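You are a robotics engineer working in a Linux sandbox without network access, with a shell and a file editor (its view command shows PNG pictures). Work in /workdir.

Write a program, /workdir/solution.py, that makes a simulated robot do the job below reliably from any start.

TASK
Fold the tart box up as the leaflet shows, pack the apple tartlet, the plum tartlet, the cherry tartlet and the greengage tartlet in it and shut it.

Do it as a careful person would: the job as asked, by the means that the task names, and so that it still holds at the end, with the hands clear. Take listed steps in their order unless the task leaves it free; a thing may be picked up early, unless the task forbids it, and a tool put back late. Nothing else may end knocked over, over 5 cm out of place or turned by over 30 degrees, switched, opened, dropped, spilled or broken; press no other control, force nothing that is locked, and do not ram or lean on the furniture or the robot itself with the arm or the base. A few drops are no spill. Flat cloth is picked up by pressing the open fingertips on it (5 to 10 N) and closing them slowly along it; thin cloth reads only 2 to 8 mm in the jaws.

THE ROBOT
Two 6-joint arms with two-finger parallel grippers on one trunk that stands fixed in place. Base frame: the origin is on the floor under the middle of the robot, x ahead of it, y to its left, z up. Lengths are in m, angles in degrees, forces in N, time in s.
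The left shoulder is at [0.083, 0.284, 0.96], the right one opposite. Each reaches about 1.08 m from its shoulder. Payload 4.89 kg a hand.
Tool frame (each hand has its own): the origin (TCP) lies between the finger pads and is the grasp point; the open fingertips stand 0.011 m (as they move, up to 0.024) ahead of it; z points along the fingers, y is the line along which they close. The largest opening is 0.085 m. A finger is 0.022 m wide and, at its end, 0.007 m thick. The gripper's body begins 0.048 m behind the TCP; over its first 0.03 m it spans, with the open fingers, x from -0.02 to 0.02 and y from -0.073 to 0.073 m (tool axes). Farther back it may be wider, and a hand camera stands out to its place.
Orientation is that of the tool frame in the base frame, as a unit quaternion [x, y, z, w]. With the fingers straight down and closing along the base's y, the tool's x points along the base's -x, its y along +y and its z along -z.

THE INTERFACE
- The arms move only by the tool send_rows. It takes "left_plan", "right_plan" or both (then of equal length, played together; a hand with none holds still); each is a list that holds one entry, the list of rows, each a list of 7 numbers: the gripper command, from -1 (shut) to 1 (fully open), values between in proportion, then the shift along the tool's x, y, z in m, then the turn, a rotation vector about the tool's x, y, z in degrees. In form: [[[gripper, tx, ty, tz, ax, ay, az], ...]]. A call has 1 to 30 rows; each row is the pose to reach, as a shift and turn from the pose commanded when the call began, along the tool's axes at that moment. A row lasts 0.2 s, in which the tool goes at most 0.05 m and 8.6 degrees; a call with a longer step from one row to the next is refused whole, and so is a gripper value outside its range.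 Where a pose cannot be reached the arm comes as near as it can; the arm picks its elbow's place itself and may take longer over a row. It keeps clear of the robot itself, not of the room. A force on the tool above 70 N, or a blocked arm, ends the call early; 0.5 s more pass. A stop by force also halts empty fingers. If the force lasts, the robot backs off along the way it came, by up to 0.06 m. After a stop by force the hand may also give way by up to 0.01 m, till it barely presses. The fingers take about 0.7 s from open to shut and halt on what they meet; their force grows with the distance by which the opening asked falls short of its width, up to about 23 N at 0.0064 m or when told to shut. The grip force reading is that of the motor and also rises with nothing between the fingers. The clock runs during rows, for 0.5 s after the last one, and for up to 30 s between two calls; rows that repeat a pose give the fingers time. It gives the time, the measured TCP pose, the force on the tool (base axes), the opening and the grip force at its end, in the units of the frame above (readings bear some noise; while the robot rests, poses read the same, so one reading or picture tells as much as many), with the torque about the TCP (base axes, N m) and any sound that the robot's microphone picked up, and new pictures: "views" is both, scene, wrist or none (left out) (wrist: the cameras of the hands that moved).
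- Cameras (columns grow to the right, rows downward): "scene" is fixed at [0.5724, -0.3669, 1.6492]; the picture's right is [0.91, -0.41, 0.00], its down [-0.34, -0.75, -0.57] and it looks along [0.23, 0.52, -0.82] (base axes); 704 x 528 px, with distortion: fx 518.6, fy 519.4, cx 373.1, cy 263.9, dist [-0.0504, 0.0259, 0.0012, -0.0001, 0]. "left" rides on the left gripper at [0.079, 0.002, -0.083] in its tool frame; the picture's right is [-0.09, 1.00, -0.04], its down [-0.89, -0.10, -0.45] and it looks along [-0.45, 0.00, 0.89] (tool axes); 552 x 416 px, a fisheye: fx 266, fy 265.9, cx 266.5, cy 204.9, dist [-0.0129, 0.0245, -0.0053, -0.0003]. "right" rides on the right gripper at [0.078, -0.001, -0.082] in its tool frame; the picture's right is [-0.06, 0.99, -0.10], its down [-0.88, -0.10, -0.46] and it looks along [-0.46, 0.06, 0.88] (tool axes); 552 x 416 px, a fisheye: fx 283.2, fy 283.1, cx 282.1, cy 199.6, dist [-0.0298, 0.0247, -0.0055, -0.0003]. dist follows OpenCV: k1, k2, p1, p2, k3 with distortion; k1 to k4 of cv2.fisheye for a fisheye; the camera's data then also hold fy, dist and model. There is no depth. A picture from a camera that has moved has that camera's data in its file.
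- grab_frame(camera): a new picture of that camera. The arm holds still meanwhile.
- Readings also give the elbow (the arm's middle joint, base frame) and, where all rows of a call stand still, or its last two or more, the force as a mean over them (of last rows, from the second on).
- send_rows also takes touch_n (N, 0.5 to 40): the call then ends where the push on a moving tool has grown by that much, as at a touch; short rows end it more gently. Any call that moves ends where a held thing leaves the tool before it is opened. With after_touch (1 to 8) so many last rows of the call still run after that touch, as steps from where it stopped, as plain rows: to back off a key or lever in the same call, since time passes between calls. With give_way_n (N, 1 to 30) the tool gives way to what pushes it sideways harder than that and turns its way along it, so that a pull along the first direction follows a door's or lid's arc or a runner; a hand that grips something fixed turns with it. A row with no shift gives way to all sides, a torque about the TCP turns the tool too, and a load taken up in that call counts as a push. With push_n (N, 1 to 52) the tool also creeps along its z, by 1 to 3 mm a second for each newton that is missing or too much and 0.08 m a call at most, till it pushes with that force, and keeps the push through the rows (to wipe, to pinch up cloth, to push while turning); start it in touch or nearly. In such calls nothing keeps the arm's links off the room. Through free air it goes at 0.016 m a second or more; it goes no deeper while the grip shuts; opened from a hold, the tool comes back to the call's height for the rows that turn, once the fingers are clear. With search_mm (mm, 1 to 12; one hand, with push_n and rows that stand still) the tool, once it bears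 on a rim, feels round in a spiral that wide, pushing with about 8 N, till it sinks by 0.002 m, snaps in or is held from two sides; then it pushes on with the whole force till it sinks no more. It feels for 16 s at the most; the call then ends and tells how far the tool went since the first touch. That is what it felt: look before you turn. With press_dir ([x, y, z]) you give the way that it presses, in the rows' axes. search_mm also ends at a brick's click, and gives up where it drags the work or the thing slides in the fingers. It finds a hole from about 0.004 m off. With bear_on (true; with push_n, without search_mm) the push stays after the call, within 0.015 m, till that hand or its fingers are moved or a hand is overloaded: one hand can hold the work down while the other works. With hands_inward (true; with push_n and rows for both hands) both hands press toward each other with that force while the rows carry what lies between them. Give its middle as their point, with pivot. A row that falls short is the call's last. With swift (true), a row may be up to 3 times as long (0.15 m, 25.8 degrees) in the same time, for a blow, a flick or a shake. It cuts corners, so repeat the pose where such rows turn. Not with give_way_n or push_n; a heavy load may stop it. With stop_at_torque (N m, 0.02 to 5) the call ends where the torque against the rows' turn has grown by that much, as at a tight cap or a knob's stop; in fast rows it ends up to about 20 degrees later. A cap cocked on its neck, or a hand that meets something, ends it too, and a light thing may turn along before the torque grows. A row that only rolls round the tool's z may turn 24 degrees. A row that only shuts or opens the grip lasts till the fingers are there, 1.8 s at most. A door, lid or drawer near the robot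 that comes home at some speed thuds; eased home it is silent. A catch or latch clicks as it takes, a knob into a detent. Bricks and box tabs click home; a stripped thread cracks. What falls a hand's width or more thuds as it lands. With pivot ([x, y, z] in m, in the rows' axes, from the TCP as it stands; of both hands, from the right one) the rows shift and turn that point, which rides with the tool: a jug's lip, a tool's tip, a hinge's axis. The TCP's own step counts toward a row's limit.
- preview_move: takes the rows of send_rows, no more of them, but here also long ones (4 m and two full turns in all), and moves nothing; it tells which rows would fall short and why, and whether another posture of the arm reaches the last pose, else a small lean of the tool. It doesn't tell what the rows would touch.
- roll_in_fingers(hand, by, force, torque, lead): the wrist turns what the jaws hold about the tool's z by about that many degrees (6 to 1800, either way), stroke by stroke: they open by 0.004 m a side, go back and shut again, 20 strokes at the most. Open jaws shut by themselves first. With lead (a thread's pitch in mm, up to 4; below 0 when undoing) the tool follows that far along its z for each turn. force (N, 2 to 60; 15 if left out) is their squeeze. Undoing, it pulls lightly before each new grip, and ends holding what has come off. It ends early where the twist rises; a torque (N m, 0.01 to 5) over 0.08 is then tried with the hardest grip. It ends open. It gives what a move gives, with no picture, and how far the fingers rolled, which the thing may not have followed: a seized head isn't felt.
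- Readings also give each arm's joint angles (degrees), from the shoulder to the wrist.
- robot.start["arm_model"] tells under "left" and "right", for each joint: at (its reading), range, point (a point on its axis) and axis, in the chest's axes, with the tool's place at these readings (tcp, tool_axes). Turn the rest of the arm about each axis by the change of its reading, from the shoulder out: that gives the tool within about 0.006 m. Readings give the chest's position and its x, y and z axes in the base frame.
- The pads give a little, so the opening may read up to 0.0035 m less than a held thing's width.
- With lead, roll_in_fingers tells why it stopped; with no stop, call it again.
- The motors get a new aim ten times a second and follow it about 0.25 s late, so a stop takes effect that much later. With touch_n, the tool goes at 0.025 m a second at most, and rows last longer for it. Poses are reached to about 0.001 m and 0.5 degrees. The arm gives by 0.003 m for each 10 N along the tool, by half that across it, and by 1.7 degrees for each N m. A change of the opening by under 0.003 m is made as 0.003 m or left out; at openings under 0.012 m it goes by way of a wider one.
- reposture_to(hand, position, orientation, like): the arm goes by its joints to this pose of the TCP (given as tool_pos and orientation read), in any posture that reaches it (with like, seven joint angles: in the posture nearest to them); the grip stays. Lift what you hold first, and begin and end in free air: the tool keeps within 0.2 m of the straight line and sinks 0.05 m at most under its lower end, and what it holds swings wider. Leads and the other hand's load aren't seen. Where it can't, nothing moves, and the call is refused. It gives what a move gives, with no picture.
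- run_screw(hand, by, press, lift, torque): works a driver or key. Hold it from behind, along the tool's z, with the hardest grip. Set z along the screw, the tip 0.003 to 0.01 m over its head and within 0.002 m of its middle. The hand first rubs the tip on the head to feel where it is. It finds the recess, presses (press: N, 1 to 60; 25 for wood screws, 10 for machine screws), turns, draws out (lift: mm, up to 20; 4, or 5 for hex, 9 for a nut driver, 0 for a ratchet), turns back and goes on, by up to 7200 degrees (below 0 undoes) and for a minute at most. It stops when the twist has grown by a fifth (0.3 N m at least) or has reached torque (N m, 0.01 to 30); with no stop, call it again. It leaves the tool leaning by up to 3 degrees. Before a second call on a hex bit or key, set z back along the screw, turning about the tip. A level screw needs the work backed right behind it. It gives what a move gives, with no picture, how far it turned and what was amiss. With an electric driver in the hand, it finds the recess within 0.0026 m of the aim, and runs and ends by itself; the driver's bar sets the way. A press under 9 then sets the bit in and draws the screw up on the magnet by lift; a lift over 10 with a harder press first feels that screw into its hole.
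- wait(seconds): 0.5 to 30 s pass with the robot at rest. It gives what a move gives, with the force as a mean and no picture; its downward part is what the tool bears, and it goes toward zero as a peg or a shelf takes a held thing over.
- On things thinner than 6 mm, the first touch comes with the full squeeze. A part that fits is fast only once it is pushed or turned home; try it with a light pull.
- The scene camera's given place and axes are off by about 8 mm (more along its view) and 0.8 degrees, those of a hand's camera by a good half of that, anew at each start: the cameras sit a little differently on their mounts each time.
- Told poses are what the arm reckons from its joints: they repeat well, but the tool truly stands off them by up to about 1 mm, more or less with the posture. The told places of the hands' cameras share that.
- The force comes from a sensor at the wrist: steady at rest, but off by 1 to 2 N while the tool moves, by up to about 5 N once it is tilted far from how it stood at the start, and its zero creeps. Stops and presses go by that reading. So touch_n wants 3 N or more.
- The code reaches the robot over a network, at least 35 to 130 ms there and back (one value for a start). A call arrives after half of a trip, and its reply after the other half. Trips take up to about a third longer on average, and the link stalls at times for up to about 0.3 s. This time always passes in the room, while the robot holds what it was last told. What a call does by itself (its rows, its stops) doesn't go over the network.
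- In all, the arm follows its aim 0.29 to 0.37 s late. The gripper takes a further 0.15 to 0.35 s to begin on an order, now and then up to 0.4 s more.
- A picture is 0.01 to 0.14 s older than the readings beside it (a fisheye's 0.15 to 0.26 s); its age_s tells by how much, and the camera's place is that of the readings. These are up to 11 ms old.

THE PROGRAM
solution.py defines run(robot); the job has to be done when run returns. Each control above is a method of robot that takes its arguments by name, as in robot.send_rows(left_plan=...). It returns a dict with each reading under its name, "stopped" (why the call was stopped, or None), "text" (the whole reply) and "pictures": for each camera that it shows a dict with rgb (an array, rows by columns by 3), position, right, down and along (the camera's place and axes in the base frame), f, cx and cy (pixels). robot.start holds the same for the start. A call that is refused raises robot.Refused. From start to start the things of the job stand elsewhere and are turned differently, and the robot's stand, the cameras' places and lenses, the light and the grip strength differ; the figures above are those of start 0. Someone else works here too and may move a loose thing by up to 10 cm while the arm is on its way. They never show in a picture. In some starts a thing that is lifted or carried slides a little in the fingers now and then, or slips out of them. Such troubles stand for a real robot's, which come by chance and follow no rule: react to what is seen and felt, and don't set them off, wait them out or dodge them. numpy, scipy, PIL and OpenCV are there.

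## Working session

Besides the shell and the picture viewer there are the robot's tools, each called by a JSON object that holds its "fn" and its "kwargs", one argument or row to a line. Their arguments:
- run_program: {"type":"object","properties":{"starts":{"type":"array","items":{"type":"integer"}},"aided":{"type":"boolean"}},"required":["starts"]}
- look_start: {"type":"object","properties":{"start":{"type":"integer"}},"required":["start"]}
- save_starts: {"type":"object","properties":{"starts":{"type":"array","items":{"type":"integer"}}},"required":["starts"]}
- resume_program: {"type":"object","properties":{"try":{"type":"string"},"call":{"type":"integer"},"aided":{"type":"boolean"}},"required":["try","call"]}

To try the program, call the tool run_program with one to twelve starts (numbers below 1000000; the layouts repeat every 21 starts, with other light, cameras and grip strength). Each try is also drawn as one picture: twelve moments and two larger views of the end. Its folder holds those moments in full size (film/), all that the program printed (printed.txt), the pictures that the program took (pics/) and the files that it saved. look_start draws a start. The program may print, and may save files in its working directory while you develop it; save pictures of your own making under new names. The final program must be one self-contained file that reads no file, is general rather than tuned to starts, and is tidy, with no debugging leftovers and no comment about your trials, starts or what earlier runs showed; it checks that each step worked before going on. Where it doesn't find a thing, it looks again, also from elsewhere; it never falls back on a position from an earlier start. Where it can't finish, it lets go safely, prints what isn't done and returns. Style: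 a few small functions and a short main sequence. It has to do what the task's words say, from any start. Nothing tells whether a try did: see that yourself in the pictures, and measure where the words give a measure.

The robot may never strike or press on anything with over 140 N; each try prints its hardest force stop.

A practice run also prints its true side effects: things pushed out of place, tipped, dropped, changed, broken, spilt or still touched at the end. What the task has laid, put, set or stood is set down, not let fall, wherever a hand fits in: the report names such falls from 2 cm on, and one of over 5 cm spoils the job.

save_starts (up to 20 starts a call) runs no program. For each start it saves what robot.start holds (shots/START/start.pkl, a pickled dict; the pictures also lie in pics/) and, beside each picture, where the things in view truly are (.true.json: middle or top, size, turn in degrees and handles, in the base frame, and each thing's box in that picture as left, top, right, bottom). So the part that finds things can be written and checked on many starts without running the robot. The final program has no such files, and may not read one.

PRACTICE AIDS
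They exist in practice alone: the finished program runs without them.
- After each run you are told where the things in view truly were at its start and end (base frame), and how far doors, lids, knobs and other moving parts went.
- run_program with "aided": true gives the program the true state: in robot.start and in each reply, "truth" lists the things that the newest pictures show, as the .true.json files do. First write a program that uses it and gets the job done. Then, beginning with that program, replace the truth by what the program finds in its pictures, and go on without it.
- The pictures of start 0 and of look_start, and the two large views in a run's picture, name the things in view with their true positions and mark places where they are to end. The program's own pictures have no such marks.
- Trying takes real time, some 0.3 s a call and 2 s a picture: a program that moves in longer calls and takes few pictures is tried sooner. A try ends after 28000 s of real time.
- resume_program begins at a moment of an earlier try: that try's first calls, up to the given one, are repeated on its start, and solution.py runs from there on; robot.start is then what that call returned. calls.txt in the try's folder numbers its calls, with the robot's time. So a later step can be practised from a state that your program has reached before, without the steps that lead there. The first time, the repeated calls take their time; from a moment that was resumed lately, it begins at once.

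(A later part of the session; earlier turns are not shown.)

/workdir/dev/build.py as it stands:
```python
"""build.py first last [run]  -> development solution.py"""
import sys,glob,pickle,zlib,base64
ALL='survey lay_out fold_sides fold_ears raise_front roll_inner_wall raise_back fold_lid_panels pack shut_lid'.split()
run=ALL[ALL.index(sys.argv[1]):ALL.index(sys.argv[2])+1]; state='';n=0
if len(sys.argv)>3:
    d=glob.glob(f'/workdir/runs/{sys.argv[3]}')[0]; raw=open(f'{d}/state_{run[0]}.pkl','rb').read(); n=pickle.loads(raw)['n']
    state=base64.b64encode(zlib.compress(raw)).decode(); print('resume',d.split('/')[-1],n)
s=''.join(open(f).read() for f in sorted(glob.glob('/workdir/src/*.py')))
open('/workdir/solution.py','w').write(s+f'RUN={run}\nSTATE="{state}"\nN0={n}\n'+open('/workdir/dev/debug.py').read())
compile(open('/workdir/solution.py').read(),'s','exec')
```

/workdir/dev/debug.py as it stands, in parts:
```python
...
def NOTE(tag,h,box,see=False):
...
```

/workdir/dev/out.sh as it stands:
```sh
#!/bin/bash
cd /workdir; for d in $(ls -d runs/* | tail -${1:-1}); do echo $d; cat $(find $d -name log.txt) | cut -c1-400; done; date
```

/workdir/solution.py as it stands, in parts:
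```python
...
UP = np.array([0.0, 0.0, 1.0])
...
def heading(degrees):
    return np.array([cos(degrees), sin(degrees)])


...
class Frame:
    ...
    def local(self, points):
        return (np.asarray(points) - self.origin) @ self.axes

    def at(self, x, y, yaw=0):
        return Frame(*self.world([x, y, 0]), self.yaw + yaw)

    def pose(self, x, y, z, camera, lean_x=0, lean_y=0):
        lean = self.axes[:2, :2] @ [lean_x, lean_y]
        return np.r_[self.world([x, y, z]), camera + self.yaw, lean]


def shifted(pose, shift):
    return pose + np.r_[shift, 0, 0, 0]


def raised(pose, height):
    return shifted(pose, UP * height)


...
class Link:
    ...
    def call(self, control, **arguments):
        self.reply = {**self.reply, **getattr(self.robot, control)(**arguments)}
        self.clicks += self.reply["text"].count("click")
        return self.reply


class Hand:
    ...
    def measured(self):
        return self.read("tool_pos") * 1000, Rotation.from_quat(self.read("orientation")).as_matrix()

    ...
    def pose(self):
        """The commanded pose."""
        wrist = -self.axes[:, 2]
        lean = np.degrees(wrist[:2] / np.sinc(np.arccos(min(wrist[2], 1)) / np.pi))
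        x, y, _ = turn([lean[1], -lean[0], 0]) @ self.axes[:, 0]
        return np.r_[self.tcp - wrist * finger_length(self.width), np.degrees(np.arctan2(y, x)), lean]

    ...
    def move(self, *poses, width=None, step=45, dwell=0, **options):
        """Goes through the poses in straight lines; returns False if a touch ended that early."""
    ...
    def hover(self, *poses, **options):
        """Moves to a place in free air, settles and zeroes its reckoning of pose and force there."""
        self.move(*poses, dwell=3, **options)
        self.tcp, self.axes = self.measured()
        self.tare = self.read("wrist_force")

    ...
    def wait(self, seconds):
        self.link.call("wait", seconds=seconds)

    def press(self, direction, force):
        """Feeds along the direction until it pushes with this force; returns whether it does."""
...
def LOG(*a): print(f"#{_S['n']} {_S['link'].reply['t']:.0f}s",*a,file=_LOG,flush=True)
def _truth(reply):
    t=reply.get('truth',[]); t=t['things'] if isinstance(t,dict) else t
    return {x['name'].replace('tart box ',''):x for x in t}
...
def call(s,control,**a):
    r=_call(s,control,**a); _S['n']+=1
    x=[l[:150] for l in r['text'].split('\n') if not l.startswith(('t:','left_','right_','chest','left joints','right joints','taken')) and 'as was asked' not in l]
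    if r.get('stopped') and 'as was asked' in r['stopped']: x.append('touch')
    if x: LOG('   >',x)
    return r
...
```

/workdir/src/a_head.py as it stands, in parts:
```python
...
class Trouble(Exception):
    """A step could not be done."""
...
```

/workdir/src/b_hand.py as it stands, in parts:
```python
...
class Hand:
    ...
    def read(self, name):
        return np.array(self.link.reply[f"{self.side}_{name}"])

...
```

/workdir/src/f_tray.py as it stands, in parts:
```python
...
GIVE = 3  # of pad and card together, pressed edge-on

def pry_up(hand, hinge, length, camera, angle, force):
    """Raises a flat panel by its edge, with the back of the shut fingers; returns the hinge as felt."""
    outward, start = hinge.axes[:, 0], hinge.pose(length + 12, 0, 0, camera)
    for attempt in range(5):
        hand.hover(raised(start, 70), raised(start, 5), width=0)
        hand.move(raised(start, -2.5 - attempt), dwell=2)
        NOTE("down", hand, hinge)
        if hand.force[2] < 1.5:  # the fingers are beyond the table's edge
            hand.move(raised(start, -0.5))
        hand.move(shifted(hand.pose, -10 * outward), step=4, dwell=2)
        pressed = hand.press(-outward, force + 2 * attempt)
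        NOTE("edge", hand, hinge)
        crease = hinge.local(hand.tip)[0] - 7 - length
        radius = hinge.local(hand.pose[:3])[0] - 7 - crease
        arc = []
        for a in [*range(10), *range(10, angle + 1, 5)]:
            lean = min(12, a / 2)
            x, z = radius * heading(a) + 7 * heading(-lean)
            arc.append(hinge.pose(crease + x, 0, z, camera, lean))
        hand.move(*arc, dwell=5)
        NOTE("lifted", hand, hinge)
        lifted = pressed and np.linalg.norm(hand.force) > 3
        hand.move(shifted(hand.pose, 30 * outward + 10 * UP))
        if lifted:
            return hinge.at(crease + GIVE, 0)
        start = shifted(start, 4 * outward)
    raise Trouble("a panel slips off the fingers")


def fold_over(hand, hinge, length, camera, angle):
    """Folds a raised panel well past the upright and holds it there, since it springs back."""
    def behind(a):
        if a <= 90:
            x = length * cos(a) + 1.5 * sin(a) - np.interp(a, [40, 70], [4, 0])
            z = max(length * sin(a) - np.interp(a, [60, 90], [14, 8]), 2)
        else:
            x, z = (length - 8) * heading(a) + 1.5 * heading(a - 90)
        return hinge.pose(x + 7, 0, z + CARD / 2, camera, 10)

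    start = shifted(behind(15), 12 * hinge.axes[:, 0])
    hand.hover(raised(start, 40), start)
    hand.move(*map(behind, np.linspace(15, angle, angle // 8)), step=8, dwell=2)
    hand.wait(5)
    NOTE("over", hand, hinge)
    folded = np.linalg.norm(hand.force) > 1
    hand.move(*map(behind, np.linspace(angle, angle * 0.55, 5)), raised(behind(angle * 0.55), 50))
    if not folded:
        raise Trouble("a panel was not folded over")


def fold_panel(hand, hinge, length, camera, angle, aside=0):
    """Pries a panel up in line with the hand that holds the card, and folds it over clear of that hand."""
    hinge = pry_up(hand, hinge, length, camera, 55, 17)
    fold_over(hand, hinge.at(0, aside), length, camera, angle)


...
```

```bash
cd /workdir; grep -E " (down|edge|lifted|over|locate|flap|lid down) " runs/061_start3/log.txt | cut -c1-190 | head -70; for s in 12 17 6; do echo $s; grep -E " (edge|lifted) [lr]" runs/061_start$s/log.txt | cut -c1-120; done
```

```text
#9 32s edge [583.9 185.7 741.4] 3.5 board [ 704.7 -288.5  741.4] 14
#11 36s locate [807.  -48.1 741.4] 46.7 moved [-0.4 -0.4] 0.0 share 0.86 true [1.8 3.  0.1] 0.1 tilt 0 
#19 67s locate [669.9  91.6 741.4] 51.4 moved [-18.9  -2. ] 0.0 share 0.79 true [1.7 3.  0.1] -0.1 tilt 0 
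#25 89s locate [724.6 109.9 741.4] 13.4 moved [ 13.9 -30.6] 3.5 share 0.99 true [0.1 3.6 0.1] -0.1 tilt 0 
#31 103s locate [689.6 102.1 741.4] 5.8 moved [-1.6  3.1] 1.5 share 1.0 true [0.1 3.2 0.1] -0.0 tilt 0 
#39 125s locate [690.5 104.7 741.4] 6.1 moved [ 0.4 -0.6] 0.0 share 0.81 true [-1.   0.7  0.1] -0.2 tilt 0 
#42 130s down l cmd [63.  -0.  -2.5] meas [62.8  0.2  0.1] F [-0.1  0.9  4.9] w 0.0 
#45 134s edge l cmd [46.9 -0.  -2.5] meas [52.5  1.6  0.4] F [16.   1.4  1. ] w 0.0 
#46 140s lifted l cmd [27.4  0.  35.8] meas [27.4  0.4 35.8] F [ 1.1  0.9 -1.8] w 0.0 
#49 145s down l cmd [67.  -0.  -3.5] meas [67.1 -0.6 -0.1] F [-1.   1.2  6.2] w 0.0 
#53 150s edge l cmd [44.6 -0.  -3.5] meas [51.2 -0.1  0. ] F [17.2 -0.6  3.1] w 0.0 
#54 156s lifted l cmd [25.5 -0.  34.9] meas [24.7 -0.4 34.9] F [ 0.2  1.  -1.6] w 0.0 
#57 161s down l cmd [71.  -0.  -4.5] meas [72.1 -0.5  0. ] F [-1.8 -0.6  8. ] w 0.0 
#63 170s edge l cmd [41.8 -0.  -4.5] meas [49.9  0.3  0.2] F [20.  -1.6  3.3] w 0.0 
#64 175s lifted l cmd [23.4 -0.  33.7] meas [29.2  0.4 39.5] F [12.6  1.1  7.4] w 0.0 
#68 189s over l cmd [-32.6  -0.   18.3] meas [-29.9  -0.3  23.3] F [3.8 1.1 9.8] w 0.0 
#71 196s down l cmd [63.   0.  -2.5] meas [63.2  0.3 -2.5] F [-0.6 -0.4  0.5] w 0.0 
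#74 200s edge l cmd [52.1 -0.  -0.5] meas [57.2 -0.2 -0.8] F [15.5 -0.1  2.2] w 0.0 
#75 206s lifted l cmd [32.4  0.  36.1] meas [31.6  0.1 35.6] F [ 0.1  0.7 -0.6] w 0.0 
#78 210s down l cmd [67.  -0.  -3.5] meas [67.4  0.1 -3.5] F [-0.  -0.1 -0.2] w 0.0 
#83 217s edge l cmd [48.8 -0.  -0.5] meas [55.2 -0.7 -0.8] F [18.3 -2.9  2. ] w 0.0 
#84 223s lifted l cmd [29.6 -0.  35. ] meas [33.7 -0.2 39.4] F [14.8 -1.5 11. ] w 0.0 
#88 236s over l cmd [-32.6   0.   18.3] meas [-32.4   0.5  21.4] F [ 6.1 -0.4  6.9] w 0.0 
#91 241s locate [692.8 103.9 741.4] 6.4 moved [ 2.2 -1. ] 0.3 share 1.0 true [-1.3  0.8  0.1] -0.4 tilt 0 LBE=-21 LFE=-21 LS=88 RBE=-12 RFE=-12 RS=85
#105 288s locate [692.  103.2 741.4] 5.0 moved [-0.9 -0.6] -1.4 share 1.0 true [-1.1  0.6  0.1] -0.3 tilt 0 LBE=86 LFE=-21 LS=88 RBE=87 RFE=-12 RS=85
#122 342s locate [693.3 104.  741.4] 5.2 moved [1.4 0.7] 0.3 share 1.0 true [-0.7  0.4  0.1] -0.2 tilt 0 LBE=86 LFE=84 LS=89 RBE=87 RFE=86 RS=86
#124 345s down r cmd [60.5 -0.  -2.5] meas [60.8 -0.2  1.4] F [ 1.  -3.1  9. ] w 0.0 
#126 348s edge r cmd [49.2  0.  -2.5] meas [53.2  0.7  1.4] F [11.  -0.4  7. ] w 0.0 
#127 355s lifted r cmd [19.8  0.  40.4] meas [22.3  0.5 46.1] F [ 8.3 -2.4 11.5] w 0.0 
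#177 445s locate [695.7  95.7 741.4] 5.2 moved [ 1.7 -3.3] -0.0 share 0.97 true [-0.9  0.2  0.1] -0.1 tilt 0 FW=89 IW=91 LBE=86 LS=89 RBE=86 RS=89 WT=88
#184 459s locate [730.3  98.5 741.4] 4.1 moved [0.8 0.6] 0.6 share 0.95 true [-0.9  0.3  0.1] -0.2 tilt 0 FW=89 IW=91 LBE=86 LS=90 RBE=86 RS=89 WT=88
#207 512s lid down r cmd [ -0.  178.2   4.7] meas [ -0.  178.2   4.7] F [ 0.4  3.5 43.3] w 0.0 true [-2.  13.  45.1] -0.1 tilt 32 BW=32 IW=91 LBE=85 LS=90 RBE=86 RS=89 WT=88
#208 515s locate [730.   97.8 741.4] 4.3 moved [-0.3 -0.6] 0.2 share 1.0 true [-1.6 13.7 45.1] -0.3 tilt 32 BW=32 IW=91 LBE=85 LS=90 RBE=86 RS=89 WT=88
#210 519s down l cmd [55.   0.  -2.5] meas [55.4 -0.3  0.1] F [-1.7 -0.1  5.9] w 0.0 
#213 524s edge l cmd [39.7  0.  -2.5] meas [46.3 -0.4  0.3] F [16.2 -1.   2.1] w 0.0 
#214 529s lifted l cmd [24.  -0.  28.4] meas [24.1 -0.5 28.3] F [ 0.1  0.7 -0.5] w 0.0 
#217 534s down l cmd [59.   0.  -3.5] meas [59.2 -0.3  0.2] F [-1.2  1.3  6. ] w 0.0 
#220 538s edge l cmd [39.9 -0.  -3.5] meas [46.3 -0.2  0.2] F [17.4 -0.5  2.7] w 0.0 
#221 544s lifted l cmd [24.1 -0.  28.5] meas [23.9 -0.  28.3] F [ 1.   0.6 -2.1] w 0.0 
#224 549s down l cmd [63.   0.  -4.5] meas [63.2 -0.3 -0. ] F [-2.5 -0.4  7.4] w 0.0 
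#228 555s edge l cmd [38.8 -0.  -4.5] meas [45.7 -0.4  0.2] F [20.  -2.1  2.5] w 0.0 
#229 560s lifted l cmd [23.3 -0.  28.1] meas [23.  -0.2 28.2] F [ 0.3  1.4 -1.3] w 0.0 
#232 565s down l cmd [67.   0.  -5.5] meas [67.5  0.   0.1] F [-3.3  0.3 11.8] w 0.0 
#236 571s edge l cmd [43.5 -0.  -5.5] meas [52.6 -0.1  0.3] F [24.9 -2.1  5.3] w 0.0 
#237 577s lifted l cmd [28.9  0.  26.3] meas [31.7  0.1 28.2] F [6.8 0.8 1.6] w 0.0 
#241 591s over l cmd [-24.9  -0.   16. ] meas [-23.4  -0.3  18.2] F [ 1.8 -0.1  4.8] w 0.0 
#244 597s down l cmd [55.  -0.  -2.5] meas [55.   0.5 -2.2] F [ 0.3 -0.1  0. ] w 0.0 
#247 601s edge l cmd [43.4 -0.  -0.5] meas [48.8  0.  -0.7] F [16.2 -1.2  3.7] w 0.0 
#248 607s lifted l cmd [27.2  0.  29.4] meas [30.8  0.1 33.4] F [14.3  0.9 10.6] w 0.0 
#252 621s over l cmd [-24.9  -0.   16. ] meas [-24.9   0.2  17. ] F [2.6 0.8 2.9] w 0.0 
#256 630s down l cmd [56.  -0.  -2.5] meas [55.8 -0.3  0.3] F [ 1.  -0.1  4.7] w 0.0 
#258 633s edge l cmd [41.8 -0.  -2.5] meas [47.9 -0.4  0.3] F [15.   1.1  5.8] w 0.0 
#259 639s lifted l cmd [25.5  0.  29.6] meas [30.3 -0.5 33.3] F [8.9 1.5 5.9] w 0.0 
#263 652s over l cmd [-10.8  -0.   32.8] meas [-10.1  -0.2  33.2] F [ 1.9 -0.1  2. ] w 0.0 
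#265 654s flap l cmd [ -1.5 317.3  79.5] meas [ -1.2 317.1  79.3] F [-0.3 -0.1 -0.1] w 0.0 true [-1.6 13.4 45.1] 0.0 tilt 32 BW=32 IW=91 LBE=85 LLW=90 LS=90 LF=68 RBE=86 RLW=83 RS=89 WT=88
#280 679s locate [729.6  97.  741.4] 4.5 moved [-0.5 -0.7] 0.1 share 0.96 true [-0.8  0.   0.1] -0.1 tilt 0 BW=34 FW=89 IW=88 LBE=85 LLW=90 LS=90 LF=68 RBE=86 RLW=83 RS=90 WT=91
#300 727s locate [729.6  97.  741.4] 4.5 moved [ 0. -0.] 0.0 share 0.97 true [-0.8  0.1  0.1] -0.1 tilt 0 BW=34 FW=89 IW=88 LBE=85 LLW=90 LS=90 LF=68 RBE=86 RLW=83 RS=90 WT=91
#319 772s locate [729.5  96.8 741.4] 4.5 moved [-0.1 -0.2] -0.0 share 0.94 true [-0.6  0.3  0.1] -0.1 tilt 0 BW=34 FW=89 IW=88 LBE=85 LLW=90 LS=90 LF=68 RBE=86 RLW=83 RS=90 WT=91
#340 822s locate [729.6  96.9 741.4] 4.4 moved [0.1 0.1] -0.0 share 0.97 true [-0.8  0.2  0.1] -0.1 tilt 0 BW=34 FW=89 IW=88 LBE=85 LLW=90 LS=90 LF=68 RBE=86 RLW=83 RS=90 WT=91
#358 864s locate [729.4  96.8 741.4] 4.5 moved [-0.2 -0.1] 0.0 share 0.95 true [-0.6  0.3  0.1] -0.1 tilt 0 BW=34 FW=89 IW=88 LBE=85 LLW=90 LS=90 LF=68 RBE=86 RS=90 WT=91
#360 866s locate [729.7  97.  741.4] 4.5 moved [0.3 0.1] 0.0 share 0.94 true [-0.9  0.1  0.1] -0.1 tilt 0 BW=34 FW=89 IW=88 LBE=85 LLW=90 LS=90 LF=68 RBE=86 RS=90 WT=91
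12
#23 64s edge l cmd [49.4 -0.  -2.5] meas [55.1  0.1  0.1] F [16.8 -1.7  0.7] w 0.0 
#24 70s lifted l cmd [29.9 -0.  35.6] meas [29.9  0.  35.1] F [ 1.  -0.1 -0.5] w 0.0 
#30 79s edge l cmd [48.1 -0.  -3.5] meas [54.8  0.3  0.1] F [18.7 -1.   2.8] w 0.0 
#31 84s lifted l cmd [29.1  0.  34.8] meas [33.1  0.4 40.3] F [11.7 -0.2  8. ] w 0.0 
#41 108s edge l cmd [50.6  0.  -0.5] meas [55.9 -0.3 -0.6] F [16.9 -1.1  2.5] w 0.0 
#42 114s lifted l cmd [31.  0. 36.] meas [34.3 -0.3 39.5] F [14.  -2.  10.9] w 0.0 
#83 237s edge r cmd [50.5  0.  -2.5] meas [54.2  1.   0.1] F [10.6 -0.9  6.8] w 0.0 
#84 244s lifted r cmd [20.9 -0.  40.6] meas [23.3  1.1 45.5] F [ 7.9 -2.4  9.9] w 0.0 
#166 408s edge l cmd [41.3  0.  -2.5] meas [47.1 -0.   0.1] F [15.8  1.3  1.9] w 0.0 
#167 414s lifted l cmd [25.3  0.  29. ] meas [25.6 -0.  28.4] F [ 0.4  0.2 -0.8] w 0.0 
#173 423s edge l cmd [41.  -0.  -3.5] meas [48.2 -0.   0.2] F [17.6 -1.   2.3] w 0.0 
#174 429s lifted l cmd [25.6  0.  27.9] meas [30.6  0.5 32.7] F [11.6 -0.7  5.5] w 0.0 
#184 453s edge l cmd [41.6 -0.  -2.5] meas [47.3 -0.1 -0.1] F [17.7 -1.   8. ] w 0.0 
#185 459s lifted l cmd [25.5 -0.  29.1] meas [29.   0.2 33.8] F [14.8  1.6 10.3] w 0.0 
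#195 485s edge l cmd [41.7 -0.  -2.5] meas [47.2 -0.8  0.1] F [15.2  1.4  2.6] w 0.0 
#196 491s lifted l cmd [25.1 -0.  30.1] meas [28.4 -0.9 34.5] F [8.4 0.7 6.7] w 0.0 
17
#29 76s edge l cmd [48.8 -0.  -2.5] meas [55.2  0.   0.3] F [16.9 -0.4  2.7] w 0.0 
#30 82s lifted l cmd [29.6  0.  35.1] meas [34.8  0.3 39.6] F [11.2  0.4  7. ] w 0.0 
#40 106s edge l cmd [49.2 -0.  -0.5] meas [55.6  0.1 -0.4] F [16.1  0.1  2.8] w 0.0 
#41 112s lifted l cmd [30.   0.  35.1] meas [34.2  0.1 39.7] F [13.6 -2.4 11.9] w 0.0 
#83 236s edge r cmd [49.1  0.  -2.5] meas [53.1  0.5 -0.2] F [12.  -1.3  6.6] w 0.0 
#84 242s lifted r cmd [19.7 -0.  40.3] meas [22.2  0.4 44.6] F [ 7.8 -2.4 11.3] w 0.0 
#167 404s edge l cmd [40.7  0.  -2.5] meas [46.5 -0.1  0.3] F [17.4 -0.2  0.5] w 0.0 
#168 409s lifted l cmd [24.7 -0.  29. ] meas [24.  -0.1 29.6] F [-0.2 -0.1  0.1] w 0.0 
#175 419s edge l cmd [38.4  0.  -3.5] meas [46.2 -0.2  0.2] F [18.3 -1.   3.2] w 0.0 
#176 425s lifted l cmd [23.2 -0.  27.4] meas [28.9 -0.1 32.8] F [12.4 -1.   9.3] w 0.0 
#185 448s edge l cmd [43.3  0.  -2.5] meas [48.3  0.3  0.1] F [15.4  0.  10.1] w 0.0 
#186 454s lifted l cmd [27.   0.  29.7] meas [30.5 -0.  32.9] F [11.3 -0.2  9.1] w 0.0 
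#196 479s edge l cmd [42.   0.  -2.5] meas [48.1 -0.7  0.1] F [15.5  0.6  4.4] w 0.0 
#197 485s lifted l cmd [25.7 -0.  29.6] meas [29.7 -0.8 33.9] F [ 9.6 -0.1  8.6] w 0.0 
6
#72 206s edge l cmd [49.9 -0.  -2.5] meas [55.2 -0.4  0. ] F [15.3 -1.1  0.9] w 0.0 
#73 212s lifted l cmd [30.3 -0.  36.1] meas [30.6 -0.1 36.4] F [-1.4  0.8 -1.4] w 0.0 
#80 221s edge l cmd [46.8 -0.  -3.5] meas [54.2  0.7  0.1] F [19.9 -1.6  1.7] w 0.0 
#81 227s lifted l cmd [28.   0.  34.3] meas [32.9  0.7 40.1] F [10.7  0.4  7.9] w 0.0 
#91 251s edge l cmd [50.2 -0.  -0.5] meas [55.8  0.1 -1. ] F [16.6 -0.8  4.7] w 0.0 
#92 257s lifted l cmd [30.7  0.  35.7] meas [34.4  0.  39.8] F [13.  -2.6 12.3] w 0.0 
#134 378s edge r cmd [48.8  0.  -2.5] meas [53.3  0.9  0.3] F [10.5 -0.7  7.7] w 0.0 
#135 385s lifted r cmd [19.7 -0.  40. ] meas [22.6  1.  45.4] F [ 8.2 -1.6 11.5] w 0.0 
#220 547s edge l cmd [42.1 -0.  -2.5] meas [47.5  0.1  0.1] F [15.5 -1.6  1.3] w 0.0 
#221 553s lifted l cmd [25.9  0.  29.3] meas [26.3 -0.  29.7] F [-1.  -0.1 -0.3] w 0.0 
#227 561s edge l cmd [40.9 -0.  -3.5] meas [47.2 -0.3  0.2] F [18.  -0.1  3.4] w 0.0 
#228 567s lifted l cmd [25.1  0.  28.6] meas [29.5 -0.4 33.1] F [11.8 -0.2  5.8] w 0.0 
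#237 589s edge l cmd [41.6 -0.  -2.5] meas [47.1  0.6 -0.1] F [16.1 -1.   8.9] w 0.0 
#238 595s lifted l cmd [25.4  0.  29.3] meas [29.7  0.7 32.6] F [12.2 -0.8  8.8] w 0.0 
#249 622s edge l cmd [41.1 -0.  -2.5] meas [48.7 -0.6  0. ] F [15.7  2.6  6.5] w 0.0 
#250 628s lifted l cmd [25.4  0.  28.3] meas [31.1 -0.6 32.8] F [11.9  2.1  9.9] w 0.0 
```

```bash
cd /workdir && cat > dev/prytest.py <<'E'

def prytest(b):
    hand=b.left; hinge=b.box.at(79,-10,0); length=51; camera=90; outward=hinge.axes[:,0]
    for force,depth in TESTS:
        start=hinge.pose(length+12,0,0,camera)
        hand.hover(raised(start,30),raised(start,5),width=0)
        hand.move(raised(start,-1),dwell=2)
        hand.move(shifted(hand.pose,-10*outward),step=4,dwell=2)
        hand.move(raised(hand.pose,1-depth),dwell=2)
        hand.press(-outward,force); f0=hand.force@hinge.axes; t0=hinge.local(hand.tip)
        LOG('TEST',force,depth,t0,f0)
        crease=t0[0]-7-length; radius=hinge.local(hand.pose[:3])[0]-7-crease
        for a in (0,1,2,3,4,6,8,11,15):
            lean=min(12,a/2); x,z=radius*heading(a)+7*heading(-lean)
            hand.move(hinge.pose(crease+x,0,z,camera,lean),dwell=3)
            F=hand.force@hinge.axes; w=-hand.measured()[1][:,2]@hinge.axes
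            N=_truth(b.link.call('grab_frame',camera='left'))
            LOG(a,'cmd',hinge.local(hand.pose[:3]),'meas',hinge.local(hand.tip),'lean',round(np.degrees(w[0]),1),'F',F,'RS',N.get('right side',{}).get('now'),'tilt',N.get('tart box',{}).get('tilt'))
            if np.linalg.norm(F)<3: break
        hand.move(shifted(hand.pose,20*outward+20*UP))
        hand.move(hinge.pose(38,0,35,camera)); hand.move(hinge.pose(38,0,2,camera),step=8,dwell=5); hand.move(hinge.pose(38,0,30,camera))
E
python dev/build.py fold_sides fold_sides 061_start3 && sed -i "s/^RUN=.*/RUN=['prytest']/" solution.py && cat dev/prytest.py >> solution.py && echo "TESTS=[(17,2.5),(17,5),(21,5)]" >> solution.py; ls runs | tail -2
```

```text
resume 061_start3 40
061_start7
061_start9
```

{"fn": "resume_program", "kwargs": {
  "try": "061_start3",
  "call": 40,
  "aided": true
}}

```text
start 3: the program ran to its end; ended at 218 s after 86 calls; force stops 0; side effects: tart box is still touched; picture: runs/062_start3/film.png
truly, at the start (base frame, m): tart box middle [0.806, -0.045, 0.743], turned 47.0 degrees; apple tartlet middle [0.753, -0.342, 0.765], turned -92.0 degrees; tart box inside top [0.805, -0.044, 0.745], turned 47.0 degrees; plum tartlet middle [0.718, -0.234, 0.765], turned 122.0 degrees; cherry tartlet middle [0.643, -0.266, 0.765], turned -14.0 degrees; greengage tartlet middle [0.664, -0.351, 0.765], turned 101.0 degrees; tart box left lid wing middle [0.583, 0.036, 0.743], turned to 0.0 degrees (shut 90.0, open 0.0); tart box left back ear middle [0.655, -0.046, 0.743], turned to 0.0 degrees (shut 90.0, open 0.0); tart box lid middle [0.65, 0.102, 0.743], turned to -0.0 degrees (shut 90.0, open 0.0); tart box lid flap middle [0.578, 0.171, 0.743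], turned to -0.0 degrees (shut 90.0, open 0.0); pastry board middle [0.705, -0.286, 0.748], turned -166.0 degrees; tart box back wall middle [0.726, 0.031, 0.743], turned to -0.0 degrees (shut 90.0, open 0.0); tart box left side middle [0.734, -0.121, 0.743], turned to -0.0 degrees (shut 90.0, open 0.0); tart box right lid wing middle [0.712, 0.173, 0.743], turned to 0.0 degrees (shut 90.0, open 0.0); tart box right back ear middle [0.798, 0.106, 0.743], turned to 0.0 degrees (shut 90.0, open 0.0); tart box right side middle [0.878, 0.031, 0.743], turned to -0.0 degrees (shut 90.0, open 0.0)
truly, at the end (base frame, m): tart box middle [0.684, 0.105, 0.743], turned 8.0 degrees; apple tartlet middle [0.753, -0.342, 0.765], turned -92.0 degrees; tart box inside top [0.684, 0.107, 0.745], turned 8.0 degrees; greengage tartlet middle [0.664, -0.351, 0.765], turned 101.0 degrees; tart box front wall middle [0.699, -0.004, 0.743], turned to 0.1 degrees (shut 90.0, open 0.0); tart box right side middle [0.788, 0.12, 0.743], turned to 0.0 degrees (shut 90.0, open 0.0); tart box wall top middle [0.703, -0.032, 0.743], turned to -0.1 degrees (shut 90.0, open 0.0); tart box right front ear middle [0.803, 0.011, 0.743], turned to 0.0 degrees (shut 90.0, open 0.0); tart box inner wall middle [0.707, -0.06, 0.743], turned to -0.0 degrees (shut 90.0, open 0.0); tart box left front ear middle [0.596, -0.018, 0.743], turned to 0.1 degrees (shut 90.0, open 0.0); tart box left side middle [0.581, 0.091, 0.743], turned to 0.0 degrees (shut 90.0, open 0.0); tart box right back ear middle [0.773, 0.228, 0.743], turned to 0.0 degrees (shut 90.0, open 0.0); tart box back wall middle [0.669, 0.214, 0.743], turned to 0.0 degrees (shut 90.0, open 0.0); tart box left back ear middle [0.566,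 0.199, 0.743], turned to -0.0 degrees (shut 90.0, open 0.0); tart box right lid wing middle [0.747, 0.334, 0.743], turned to 0.1 degrees (shut 90.0, open 0.0); tart box lid middle [0.654, 0.317, 0.743], turned to -0.0 degrees (shut 90.0, open 0.0)
truly, parts that move: tart box left lid wing turns from 90 (shut) to 0 (open) degrees: 0 at the start, 0 to 0 on the way, -0 at the end; tart box left back ear turns from 90 (shut) to 0 (open) degrees: 0 at the start, 0 to 0 on the way, -0 at the end; tart box lid turns from 90 (shut) to 0 (open) degrees: -0 at the start, -0.8 to -0 on the way, -0 at the end; tart box lid flap turns from 90 (shut) to 0 (open) degrees: -0 at the start, -0 to -0 on the way, 0 at the end; tart box back wall turns from 90 (shut) to 0 (open) degrees: -0 at the start, -0.1 to -0 on the way, 0 at the end; tart box left side turns from 90 (shut) to 0 (open) degrees: -0 at the start, -0 to -0 on the way, 0 at the end; tart box right lid wing turns from 90 (shut) to 0 (open) degrees: 0 at the start, 0 to 0.1 on the way, 0.1 at the end; tart box right back ear turns from 90 (shut) to 0 (open) degrees: 0 at the start, 0 to 0 on the way, 0 at the end
```

```bash
cd /workdir && dev/out.sh; sed -n 1,200p runs/062_start3/printed.txt | head
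```

```text
runs/062_start3
#47 137s TEST 17 2.5 [51.8  1.2  0.3] [16.3  0.9  0.5]
#49 138s 0 cmd [46. -0.  0.] meas [51.8  1.1  1.3] lean -1.1 F [15.6  1.3 -0.9] RS 1.2 tilt 0
#51 140s 1 cmd [46.   0.   0.7] meas [51.7  1.2  2.3] lean -0.5 F [16.1  1.4 -1.3] RS 2.5 tilt 0
#53 142s 2 cmd [45.9  0.   1.5] meas [51.6  1.1  3.1] lean -0.0 F [15.3  2.  -1. ] RS 3.4 tilt 0
#55 143s 3 cmd [45.9 -0.   2.2] meas [51.4  1.4  3.8] lean 0.6 F [16.3  1.7 -1.3] RS 4.2 tilt 0
#57 145s 4 cmd [45.9 -0.   2.9] meas [51.   1.1  4.6] lean 1.3 F [15.8  1.6 -1.3] RS 5.2 tilt 0
#59 147s 6 cmd [45.7  0.   4.4] meas [51.   1.3  6.1] lean 1.9 F [15.   1.2 -1.2] RS 6.9 tilt 0
#61 148s 8 cmd [45.5  0.   5.8] meas [50.5  1.3  7.3] lean 2.8 F [14.7  1.1 -0.7] RS 8.4 tilt 0
#63 150s 11 cmd [45.1 -0.   7.9] meas [50.   1.6  9.4] lean 4.7 F [14.5  1.  -1.1] RS 11.0 tilt 0
#65 152s 15 cmd [44.4 -0.  10.8] meas [49.2  1.4 12.6] lean 6.5 F [14.5  1.1 -2.6] RS 14.2 tilt 0
#75 167s TEST 17 5 [51.3  0.4  0.1] [16.2 -3.1  7.6]
#77 169s 0 cmd [46. -0.  0.] meas [50.8  0.8  0.5] lean -0.9 F [16.8 -0.8 -0.6] RS 0.7 tilt 0
#79 170s 1 cmd [46.  -0.   0.7] meas [50.5  1.3  1. ] lean -0.2 F [17.1 -1.5 -0.2] RS 1.3 tilt 0
#81 172s 2 cmd [46.  -0.   1.5] meas [50.2  1.2  2.1] lean 0.1 F [15.2  0.2 -0.7] RS 2.2 tilt 0
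#83 174s 3 cmd [45.9  0.   2.2] meas [50.4  1.6  2.8] lean 0.8 F [15.1  0.  -1.1] RS 3.1 tilt 0
#85 175s 4 cmd [45.9  0.   2.9] meas [50.2  1.8  3.9] lean 1.3 F [15.2  0.5  0. ] RS 4.4 tilt 0
#87 177s 6 cmd [45.7 -0.   4.4] meas [49.7  1.8  5.2] lean 2.5 F [15.3 -0.4 -0.5] RS 6.2 tilt 0
#89 179s 8 cmd [45.5  0.   5.9] meas [49.8  1.5  6.5] lean 3.2 F [14.3 -0.  -1.2] RS 7.8 tilt 0
#91 180s 11 cmd [45.1  0.   8. ] meas [49.1  1.9  8.7] lean 4.9 F [14.2 -0.  -1.2] RS 10.1 tilt 0
#93 182s 15 cmd [44.4  0.  10.9] meas [48.2  2.2 11.3] lean 6.9 F [14.7 -0.2 -1.8] RS 12.9 tilt 0
#103 197s TEST 21 5 [50.1 -0.   0. ] [19.3 -1.1  6. ]
#105 199s 0 cmd [43.4  0.   0. ] meas [49.4  0.9  1. ] lean -1.1 F [17.3 -1.6 -0.6] RS 1.1 tilt 0
#107 200s 1 cmd [43.4 -0.   0.7] meas [49.2  1.1  1.2] lean -0.6 F [17.6 -1.4 -0.2] RS 1.4 tilt 0
#109 202s 2 cmd [43.4 -0.   1.4] meas [49.   1.   2.1] lean -0.2 F [17.1  0.5 -1. ] RS 2.4 tilt 0
#111 204s 3 cmd [43.4 -0.   2.1] meas [49.   1.   3.3] lean 0.6 F [16.   1.5 -0.9] RS 3.6 tilt 0
#113 205s 4 cmd [43.3 -0.   2.9] meas [49.   1.   3.5] lean 1.0 F [15.8  1.8 -0.3] RS 3.9 tilt 0
#115 207s 6 cmd [43.2  0.   4.3] meas [48.8  1.5  5.8] lean 1.9 F [16.2  1.1 -1. ] RS 6.7 tilt 0
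#117 209s 8 cmd [43.  -0.   5.7] meas [48.4  1.6  6.7] lean 2.9 F [15.9  0.4 -0.7] RS 8.0 tilt 0
#119 210s 11 cmd [42.6  0.   7.8] meas [47.9  1.4  8.8] lean 4.7 F [16.1  0.3 -0.8] RS 10.4 tilt 0
#121 212s 15 cmd [41.8 -0.  10.6] meas [47.1  1.6 11.7] lean 6.8 F [15.6  1.3 -0.9] RS 14.0 tilt 0
#126 218s == done prytest true [-6.2  1.   0.1] 1.9 tilt 0 
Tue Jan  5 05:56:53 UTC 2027
```

```bash
cd /workdir && cat > dev/prytest.py <<'E'

def prytest(b):
    hand=b.left; hinge=b.box.at(79,-10,0); length=51; camera=90; outward=hinge.axes[:,0]
    def say(a):
        F=hand.force@hinge.axes; w=-hand.measured()[1][:,2]@hinge.axes
        N=_truth(b.link.call('grab_frame',camera='left'))
        LOG(a,'cmd',hinge.local(hand.pose[:3]),'meas',hinge.local(hand.tip),'lean',round(np.degrees(w[0]),1),'F',F,'RS',N.get('right side',{}).get('now'))
    for force,top,hold,back in TESTS:
        start=hinge.pose(length+12,0,0,camera)
        hand.hover(raised(start,30),raised(start,5),width=0)
        hand.move(raised(start,-2.5),dwell=2)
        hand.move(shifted(hand.pose,-10*outward),step=4,dwell=2)
        hand.press(-outward,force); t0=hinge.local(hand.tip)
        say(('TEST',force,top,hold,back))
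        crease=t0[0]-7-length; radius=hinge.local(hand.pose[:3])[0]-7-crease
        def at(a,out=0):
            lean=min(12,a/2); x,z=(radius+out)*heading(a)+7*heading(-lean)
            return hinge.pose(crease+x,0,z,camera,lean)
        hand.move(*map(at,np.linspace(0,top,4)),dwell=3); say('top')
        if hold: hand.wait(hold); say('held')
        hand.move(at(back),dwell=3); say('back')
        hand.move(at(back,13),step=3,dwell=3); say('off')
        hand.move(shifted(hand.pose,20*outward+20*UP))
        hand.move(hinge.pose(38,0,35,camera)); hand.move(hinge.pose(38,0,2,camera),step=8,dwell=5); hand.move(hinge.pose(38,0,30,camera)); say('flattened')
E
python dev/build.py fold_sides fold_sides 061_start3 && sed -i "s/^RUN=.*/RUN=['prytest']/" solution.py && cat dev/prytest.py >> solution.py && echo "TESTS=[(14,7,0,3),(17,11,0,4),(17,11,5,5),(17,11,20,6)]" >> solution.py
```

```text
resume 061_start3 40
```

{"fn": "resume_program", "kwargs": {
  "try": "061_start3",
  "call": 40,
  "aided": true
}}

```text
start 3: the program ran to its end; ended at 232 s after 72 calls; force stops 0; side effects: tart box is still touched; picture: runs/063_start3/film.png
truly, at the start (base frame, m): tart box middle [0.806, -0.045, 0.743], turned 47.0 degrees; apple tartlet middle [0.753, -0.342, 0.765], turned -92.0 degrees; tart box inside top [0.805, -0.044, 0.745], turned 47.0 degrees; plum tartlet middle [0.718, -0.234, 0.765], turned 122.0 degrees; cherry tartlet middle [0.643, -0.266, 0.765], turned -14.0 degrees; greengage tartlet middle [0.664, -0.351, 0.765], turned 101.0 degrees; tart box left lid wing middle [0.583, 0.036, 0.743], turned to 0.0 degrees (shut 90.0, open 0.0); tart box left back ear middle [0.655, -0.046, 0.743], turned to 0.0 degrees (shut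 90.0, open 0.0); tart box lid middle [0.65, 0.102, 0.743], turned to -0.0 degrees (shut 90.0, open 0.0); tart box lid flap middle [0.578, 0.171, 0.743], turned to -0.0 degrees (shut 90.0, open 0.0); pastry board middle [0.705, -0.286, 0.748], turned -166.0 degrees; tart box back wall middle [0.726, 0.031, 0.743], turned to -0.0 degrees (shut 90.0, open 0.0); tart box left side middle [0.734, -0.121, 0.743], turned to -0.0 degrees (shut 90.0, open 0.0); tart box right lid wing middle [0.712, 0.173, 0.743], turned to 0.0 degrees (shut 90.0, open 0.0); tart box right back ear middle [0.798, 0.106, 0.743], turned to 0.0 degrees (shut 90.0, open 0.0); tart box right side middle [0.878, 0.031, 0.743], turned to -0.0 degrees (shut 90.0, open 0.0)
truly, at the end (base frame, m): tart box middle [0.685, 0.105, 0.743], turned 7.0 degrees; apple tartlet middle [0.753, -0.342, 0.765], turned -92.0 degrees; tart box inside top [0.685, 0.107, 0.745], turned 7.0 degrees; greengage tartlet middle [0.664, -0.351, 0.765], turned 101.0 degrees; tart box front wall middle [0.7, -0.004, 0.743], turned to 0.1 degrees (shut 90.0, open 0.0); tart box right side middle [0.789, 0.119, 0.743], turned to 0.0 degrees (shut 90.0, open 0.0); tart box wall top middle [0.703, -0.033, 0.743], turned to -0.1 degrees (shut 90.0, open 0.0); tart box right front ear middle [0.803, 0.009, 0.743], turned to 0.0 degrees (shut 90.0, open 0.0); tart box inner wall middle [0.707, -0.061, 0.743], turned to -0.0 degrees (shut 90.0, open 0.0); tart box left front ear middle [0.596, -0.018, 0.743], turned to 0.1 degrees (shut 90.0, open 0.0); tart box left side middle [0.582, 0.091, 0.743], turned to 0.0 degrees (shut 90.0, open 0.0); tart box right back ear middle [0.775, 0.227, 0.743], turned to 0.0 degrees (shut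 90.0, open 0.0); tart box back wall middle [0.671, 0.214, 0.743], turned to 0.0 degrees (shut 90.0, open 0.0); tart box left back ear middle [0.568, 0.2, 0.743], turned to -0.0 degrees (shut 90.0, open 0.0); tart box right lid wing middle [0.751, 0.333, 0.743], turned to 0.1 degrees (shut 90.0, open 0.0); tart box lid middle [0.658, 0.317, 0.743], turned to -0.0 degrees (shut 90.0, open 0.0)
truly, parts that move: tart box left lid wing turns from 90 (shut) to 0 (open) degrees: 0 at the start, 0 to 0 on the way, 0 at the end; tart box left back ear turns from 90 (shut) to 0 (open) degrees: 0 at the start, 0 to 0 on the way, -0 at the end; tart box lid turns from 90 (shut) to 0 (open) degrees: -0 at the start, -0 to -0 on the way, -0 at the end; tart box lid flap turns from 90 (shut) to 0 (open) degrees: -0 at the start, -0 to -0 on the way, -0 at the end; tart box back wall turns from 90 (shut) to 0 (open) degrees: -0 at the start, -0 to -0 on the way, 0 at the end; tart box left side turns from 90 (shut) to 0 (open) degrees: -0 at the start, -0 to -0 on the way, 0 at the end; tart box right lid wing turns from 90 (shut) to 0 (open) degrees: 0 at the start, 0 to 0.1 on the way, 0.1 at the end; tart box right back ear turns from 90 (shut) to 0 (open) degrees: 0 at the start, 0 to 0 on the way, 0 at the end
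```

```bash
cd /workdir && dev/out.sh
```

```text
runs/063_start3
#45 133s ('TEST', 14, 7, 0, 3) cmd [49.3  0.  -2.5] meas [53.7  0.2  0.3] lean -0.6 F [12.8  0.3 -0.1] RS 0.0
#47 135s top cmd [49.  -0.   5.2] meas [52.9  0.6  6. ] lean 3.2 F [11.   0.1 -2.2] RS 7.1
#49 137s back cmd [49.2 -0.   2.3] meas [53.3  0.5  4.2] lean 1.2 F [10.   1.1 -0.5] RS 4.6
#51 139s off cmd [62.2  0.   2.9] meas [62.3  0.   2.9] lean 1.5 F [-0.3  0.1 -1.1] RS 1.2
#56 145s flattened cmd [38. -0. 30.] meas [37.6  0.1 29.8] lean 0.1 F [-0.  -0.3 -1. ] RS 0.0
#62 153s ('TEST', 17, 11, 0, 4) cmd [46.1  0.  -2.5] meas [52.4  0.2  0.1] lean -1.1 F [15.1  0.2  1.6] RS 0.0
#64 155s top cmd [45.3 -0.   7.9] meas [50.6  1.   9.5] lean 4.6 F [13.9  1.6 -0.9] RS 10.8
#66 157s back cmd [46.  -0.   2.9] meas [51.2  1.1  4.5] lean 1.2 F [14.2  1.2 -0.3] RS 4.8
#68 159s off cmd [59.   0.   3.8] meas [59.3  0.3  3.6] lean 2.1 F [ 0.5 -0.3 -1. ] RS 0.9
#73 165s flattened cmd [38. -0. 30.] meas [37.3  0.3 30.1] lean 0.0 F [ 0.3 -0.7 -0.7] RS 0.0
#79 173s ('TEST', 17, 11, 5, 5) cmd [46.4 -0.  -2.5] meas [51.6 -0.3  0.2] lean -1.2 F [16.3 -1.8  1.5] RS 0.0
#81 175s top cmd [45.5 -0.   8.1] meas [50.4 -0.1  9.3] lean 4.2 F [13.8 -0.2 -0.8] RS 10.5
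#83 181s held cmd [45.5 -0.   8.1] meas [50.2  0.2  9.4] lean 4.4 F [13.1  0.  -0.9] RS 10.5
#85 183s back cmd [46.2  0.   3.7] meas [51.   0.2  5.7] lean 1.8 F [13.6 -0.7 -0.2] RS 6.1
#87 185s off cmd [59.2 -0.   4.8] meas [58.8 -0.3  4.3] lean 2.7 F [ 0.   0.  -0.2] RS 0.9
#92 191s flattened cmd [38. -0. 30.] meas [37.8 -0.4 29.3] lean 0.0 F [ 1.  -0.4 -1.3] RS 0.0
#98 199s ('TEST', 17, 11, 20, 6) cmd [45.6 -0.  -2.5] meas [51.4  0.4  0.2] lean -1.1 F [15.5 -0.2  1.4] RS -0.0
#100 201s top cmd [44.8 -0.   8. ] meas [49.6  1.  10. ] lean 4.7 F [14.5 -0.7 -1.9] RS 11.7
#102 222s held cmd [44.8 -0.   8. ] meas [49.   1.6 10. ] lean 4.8 F [12.6  0.9 -1.5] RS 11.3
#104 224s back cmd [45.4  0.   4.4] meas [44.8  0.8  4.6] lean 3.0 F [ 0.8  0.4 -1.1] RS 0.3
#106 226s off cmd [58.3  0.   5.7] meas [57.7  0.4  5.8] lean 3.0 F [-0.3 -0.2 -0.9] RS 0.3
#111 232s flattened cmd [38. -0. 30.] meas [36.9  0.1 29.8] lean 0.2 F [ 0.2 -0.2 -1. ] RS 0.0
#112 232s == done prytest true [-5.2  0.8  0.1] 1.4 tilt 0 
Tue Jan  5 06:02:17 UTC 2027
```

```bash
cd /workdir && python - <<'E'
import re
s=open('src/f_tray.py').read()
a=s.index('def pry_up'); b=s.index('def fold_over')
s=s[:a]+'''def lift_edge(hand, hinge, length, camera, angle, force):
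    """Presses on a panel's edge with the back of the shut fingers, and turns it up by that.

    Returns the hinge as felt, or None if the edge slipped off."""
    outward, start = hinge.axes[:, 0], hinge.pose(length + 14, 0, 0, camera)
    hand.hover(raised(start, 5))
    hand.move(raised(start, -2.5), dwell=2)
    NOTE("down", hand, hinge, hand.side)
    if hand.force[2] < 1.5:  # the fingers are beyond the table's edge
        hand.move(raised(start, -0.5))
    hand.move(shifted(hand.pose, -11 * outward), step=4, dwell=2)
    pressed = hand.press(-outward, force)
    NOTE("edge", hand, hinge)
    crease = hinge.local(hand.tip)[0] - 7 - length
    radius = hinge.local(hand.pose[:3])[0] - 7 - crease
    arc = []
    for a in range(0, angle + 1, 5):
        lean = min(12, a / 2)
        x, z = radius * heading(a) + 7 * heading(-lean)
        arc.append(hinge.pose(crease + x, 0, z, camera, lean))
    hand.move(*arc, dwell=4)
    NOTE("lifted", hand, hinge)
    lifted = pressed and np.linalg.norm(hand.force) > 3
    hand.move(shifted(hand.pose, 16 * outward), step=4)
    hand.move(raised(start, hinge.local(hand.tip)[2] + 5))
    return hinge.at(crease + GIVE, 0) if lifted else None


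def pry_up(hand, hinge, length, camera, angle, force):
    """Raises a flat panel. A small lift comes first, since it leaves the edge a little off the table."""
    hand.move(hinge.pose(length + 14, 0, 70, camera), width=0)
    for attempt in range(5):
        lift_edge(hand, hinge, length, camera, 5, force)
        felt = lift_edge(hand, hinge, length, camera, angle, force + 3 * attempt)
        if felt:
            return felt
    raise Trouble("a panel slips off the fingers")


'''+s[b:]
s=s.replace("camera, 55, 17)","camera, 55, 12)")
open('src/f_tray.py','w').write(s)
E
python dev/build.py fold_sides fold_lid_panels 061_start3
```

```text
resume 061_start3 40
```

{"fn": "resume_program", "kwargs": {
  "try": "061_start3",
  "call": 40,
  "aided": true
}}

```text
start 3: the program ran to its end; ended at 592 s after 256 calls; force stops 0; side effects: tart box is still touched; tart box inner is still touched; picture: runs/064_start3/film.png
truly, at the start (base frame, m): tart box middle [0.806, -0.045, 0.743], turned 47.0 degrees; apple tartlet middle [0.753, -0.342, 0.765], turned -92.0 degrees; tart box inside top [0.805, -0.044, 0.745], turned 47.0 degrees; plum tartlet middle [0.718, -0.234, 0.765], turned 122.0 degrees; cherry tartlet middle [0.643, -0.266, 0.765], turned -14.0 degrees; greengage tartlet middle [0.664, -0.351, 0.765], turned 101.0 degrees; tart box left lid wing middle [0.583, 0.036, 0.743], turned to 0.0 degrees (shut 90.0, open 0.0); tart box left back ear middle [0.655, -0.046, 0.743], turned to 0.0 degrees (shut 90.0, open 0.0); tart box lid middle [0.65, 0.102, 0.743], turned to -0.0 degrees (shut 90.0, open 0.0); tart box lid flap middle [0.578, 0.171, 0.743], turned to -0.0 degrees (shut 90.0, open 0.0); pastry board middle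 [0.705, -0.286, 0.748], turned -166.0 degrees; tart box back wall middle [0.726, 0.031, 0.743], turned to -0.0 degrees (shut 90.0, open 0.0); tart box left side middle [0.734, -0.121, 0.743], turned to -0.0 degrees (shut 90.0, open 0.0); tart box right lid wing middle [0.712, 0.173, 0.743], turned to 0.0 degrees (shut 90.0, open 0.0); tart box right back ear middle [0.798, 0.106, 0.743], turned to 0.0 degrees (shut 90.0, open 0.0); tart box right side middle [0.878, 0.031, 0.743], turned to -0.0 degrees (shut 90.0, open 0.0)
truly, at the end (base frame, m): tart box middle [0.696, 0.088, 0.743], turned 5.0 degrees; apple tartlet middle [0.753, -0.342, 0.765], turned -92.0 degrees; tart box inside top [0.696, 0.09, 0.745], turned 5.0 degrees; plum tartlet middle [0.718, -0.234, 0.765], turned 122.0 degrees; cherry tartlet middle [0.643, -0.266, 0.765], turned -14.0 degrees; greengage tartlet middle [0.664, -0.351, 0.765], turned 101.0 degrees; tart box inner wall middle [0.703, 0.013, 0.771], turned to 103.7 degrees (shut 90.0, open 0.0); tart box front wall middle [0.703, 0.004, 0.769], turned to 89.4 degrees (shut 90.0, open 0.0); tart box wall top middle [0.703, 0.007, 0.795], turned to 70.6 degrees (shut 90.0, open 0.0); tart box left front ear middle [0.653, 0.003, 0.769], turned to 89.6 degrees (shut 90.0, open 0.0); tart box left side middle [0.617, 0.081, 0.769], turned to 88.7 degrees (shut 90.0, open 0.0); tart box right side middle [0.775, 0.095, 0.769], turned to 88.3 degrees (shut 90.0, open 0.0); tart box right back ear middle [0.74, 0.174, 0.77], turned to 87.0 degrees (shut 90.0, open 0.0); tart box left back ear middle [0.637, 0.166, 0.769], turned to 85.5 degrees (shut 90.0, open 0.0); tart box back wall middle [0.686, 0.197, 0.743], turned to 0.0 degrees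 (shut 90.0, open 0.0); tart box lid middle [0.677, 0.301, 0.743], turned to -0.0 degrees (shut 90.0, open 0.0)
truly, parts that move: tart box left lid wing turns from 90 (shut) to 0 (open) degrees: 0 at the start, 0 to 0 on the way, -0 at the end; tart box left back ear turns from 90 (shut) to 0 (open) degrees: 0 at the start, -43.5 to 146.6 on the way, 85.5 at the end; tart box lid turns from 90 (shut) to 0 (open) degrees: -0 at the start, -0 to -0 on the way, -0 at the end; tart box lid flap turns from 90 (shut) to 0 (open) degrees: -0 at the start, -0 to -0 on the way, 0 at the end; tart box back wall turns from 90 (shut) to 0 (open) degrees: -0 at the start, -0 to 5.1 on the way, 0 at the end; tart box left side turns from 90 (shut) to 0 (open) degrees: -0 at the start, -0.2 to 150.5 on the way, 88.7 at the end; tart box right lid wing turns from 90 (shut) to 0 (open) degrees: 0 at the start, 0 to 0.1 on the way, 0 at the end; tart box right back ear turns from 90 (shut) to 0 (open) degrees: 0 at the start, -26 to 149 on the way, 87 at the end
```

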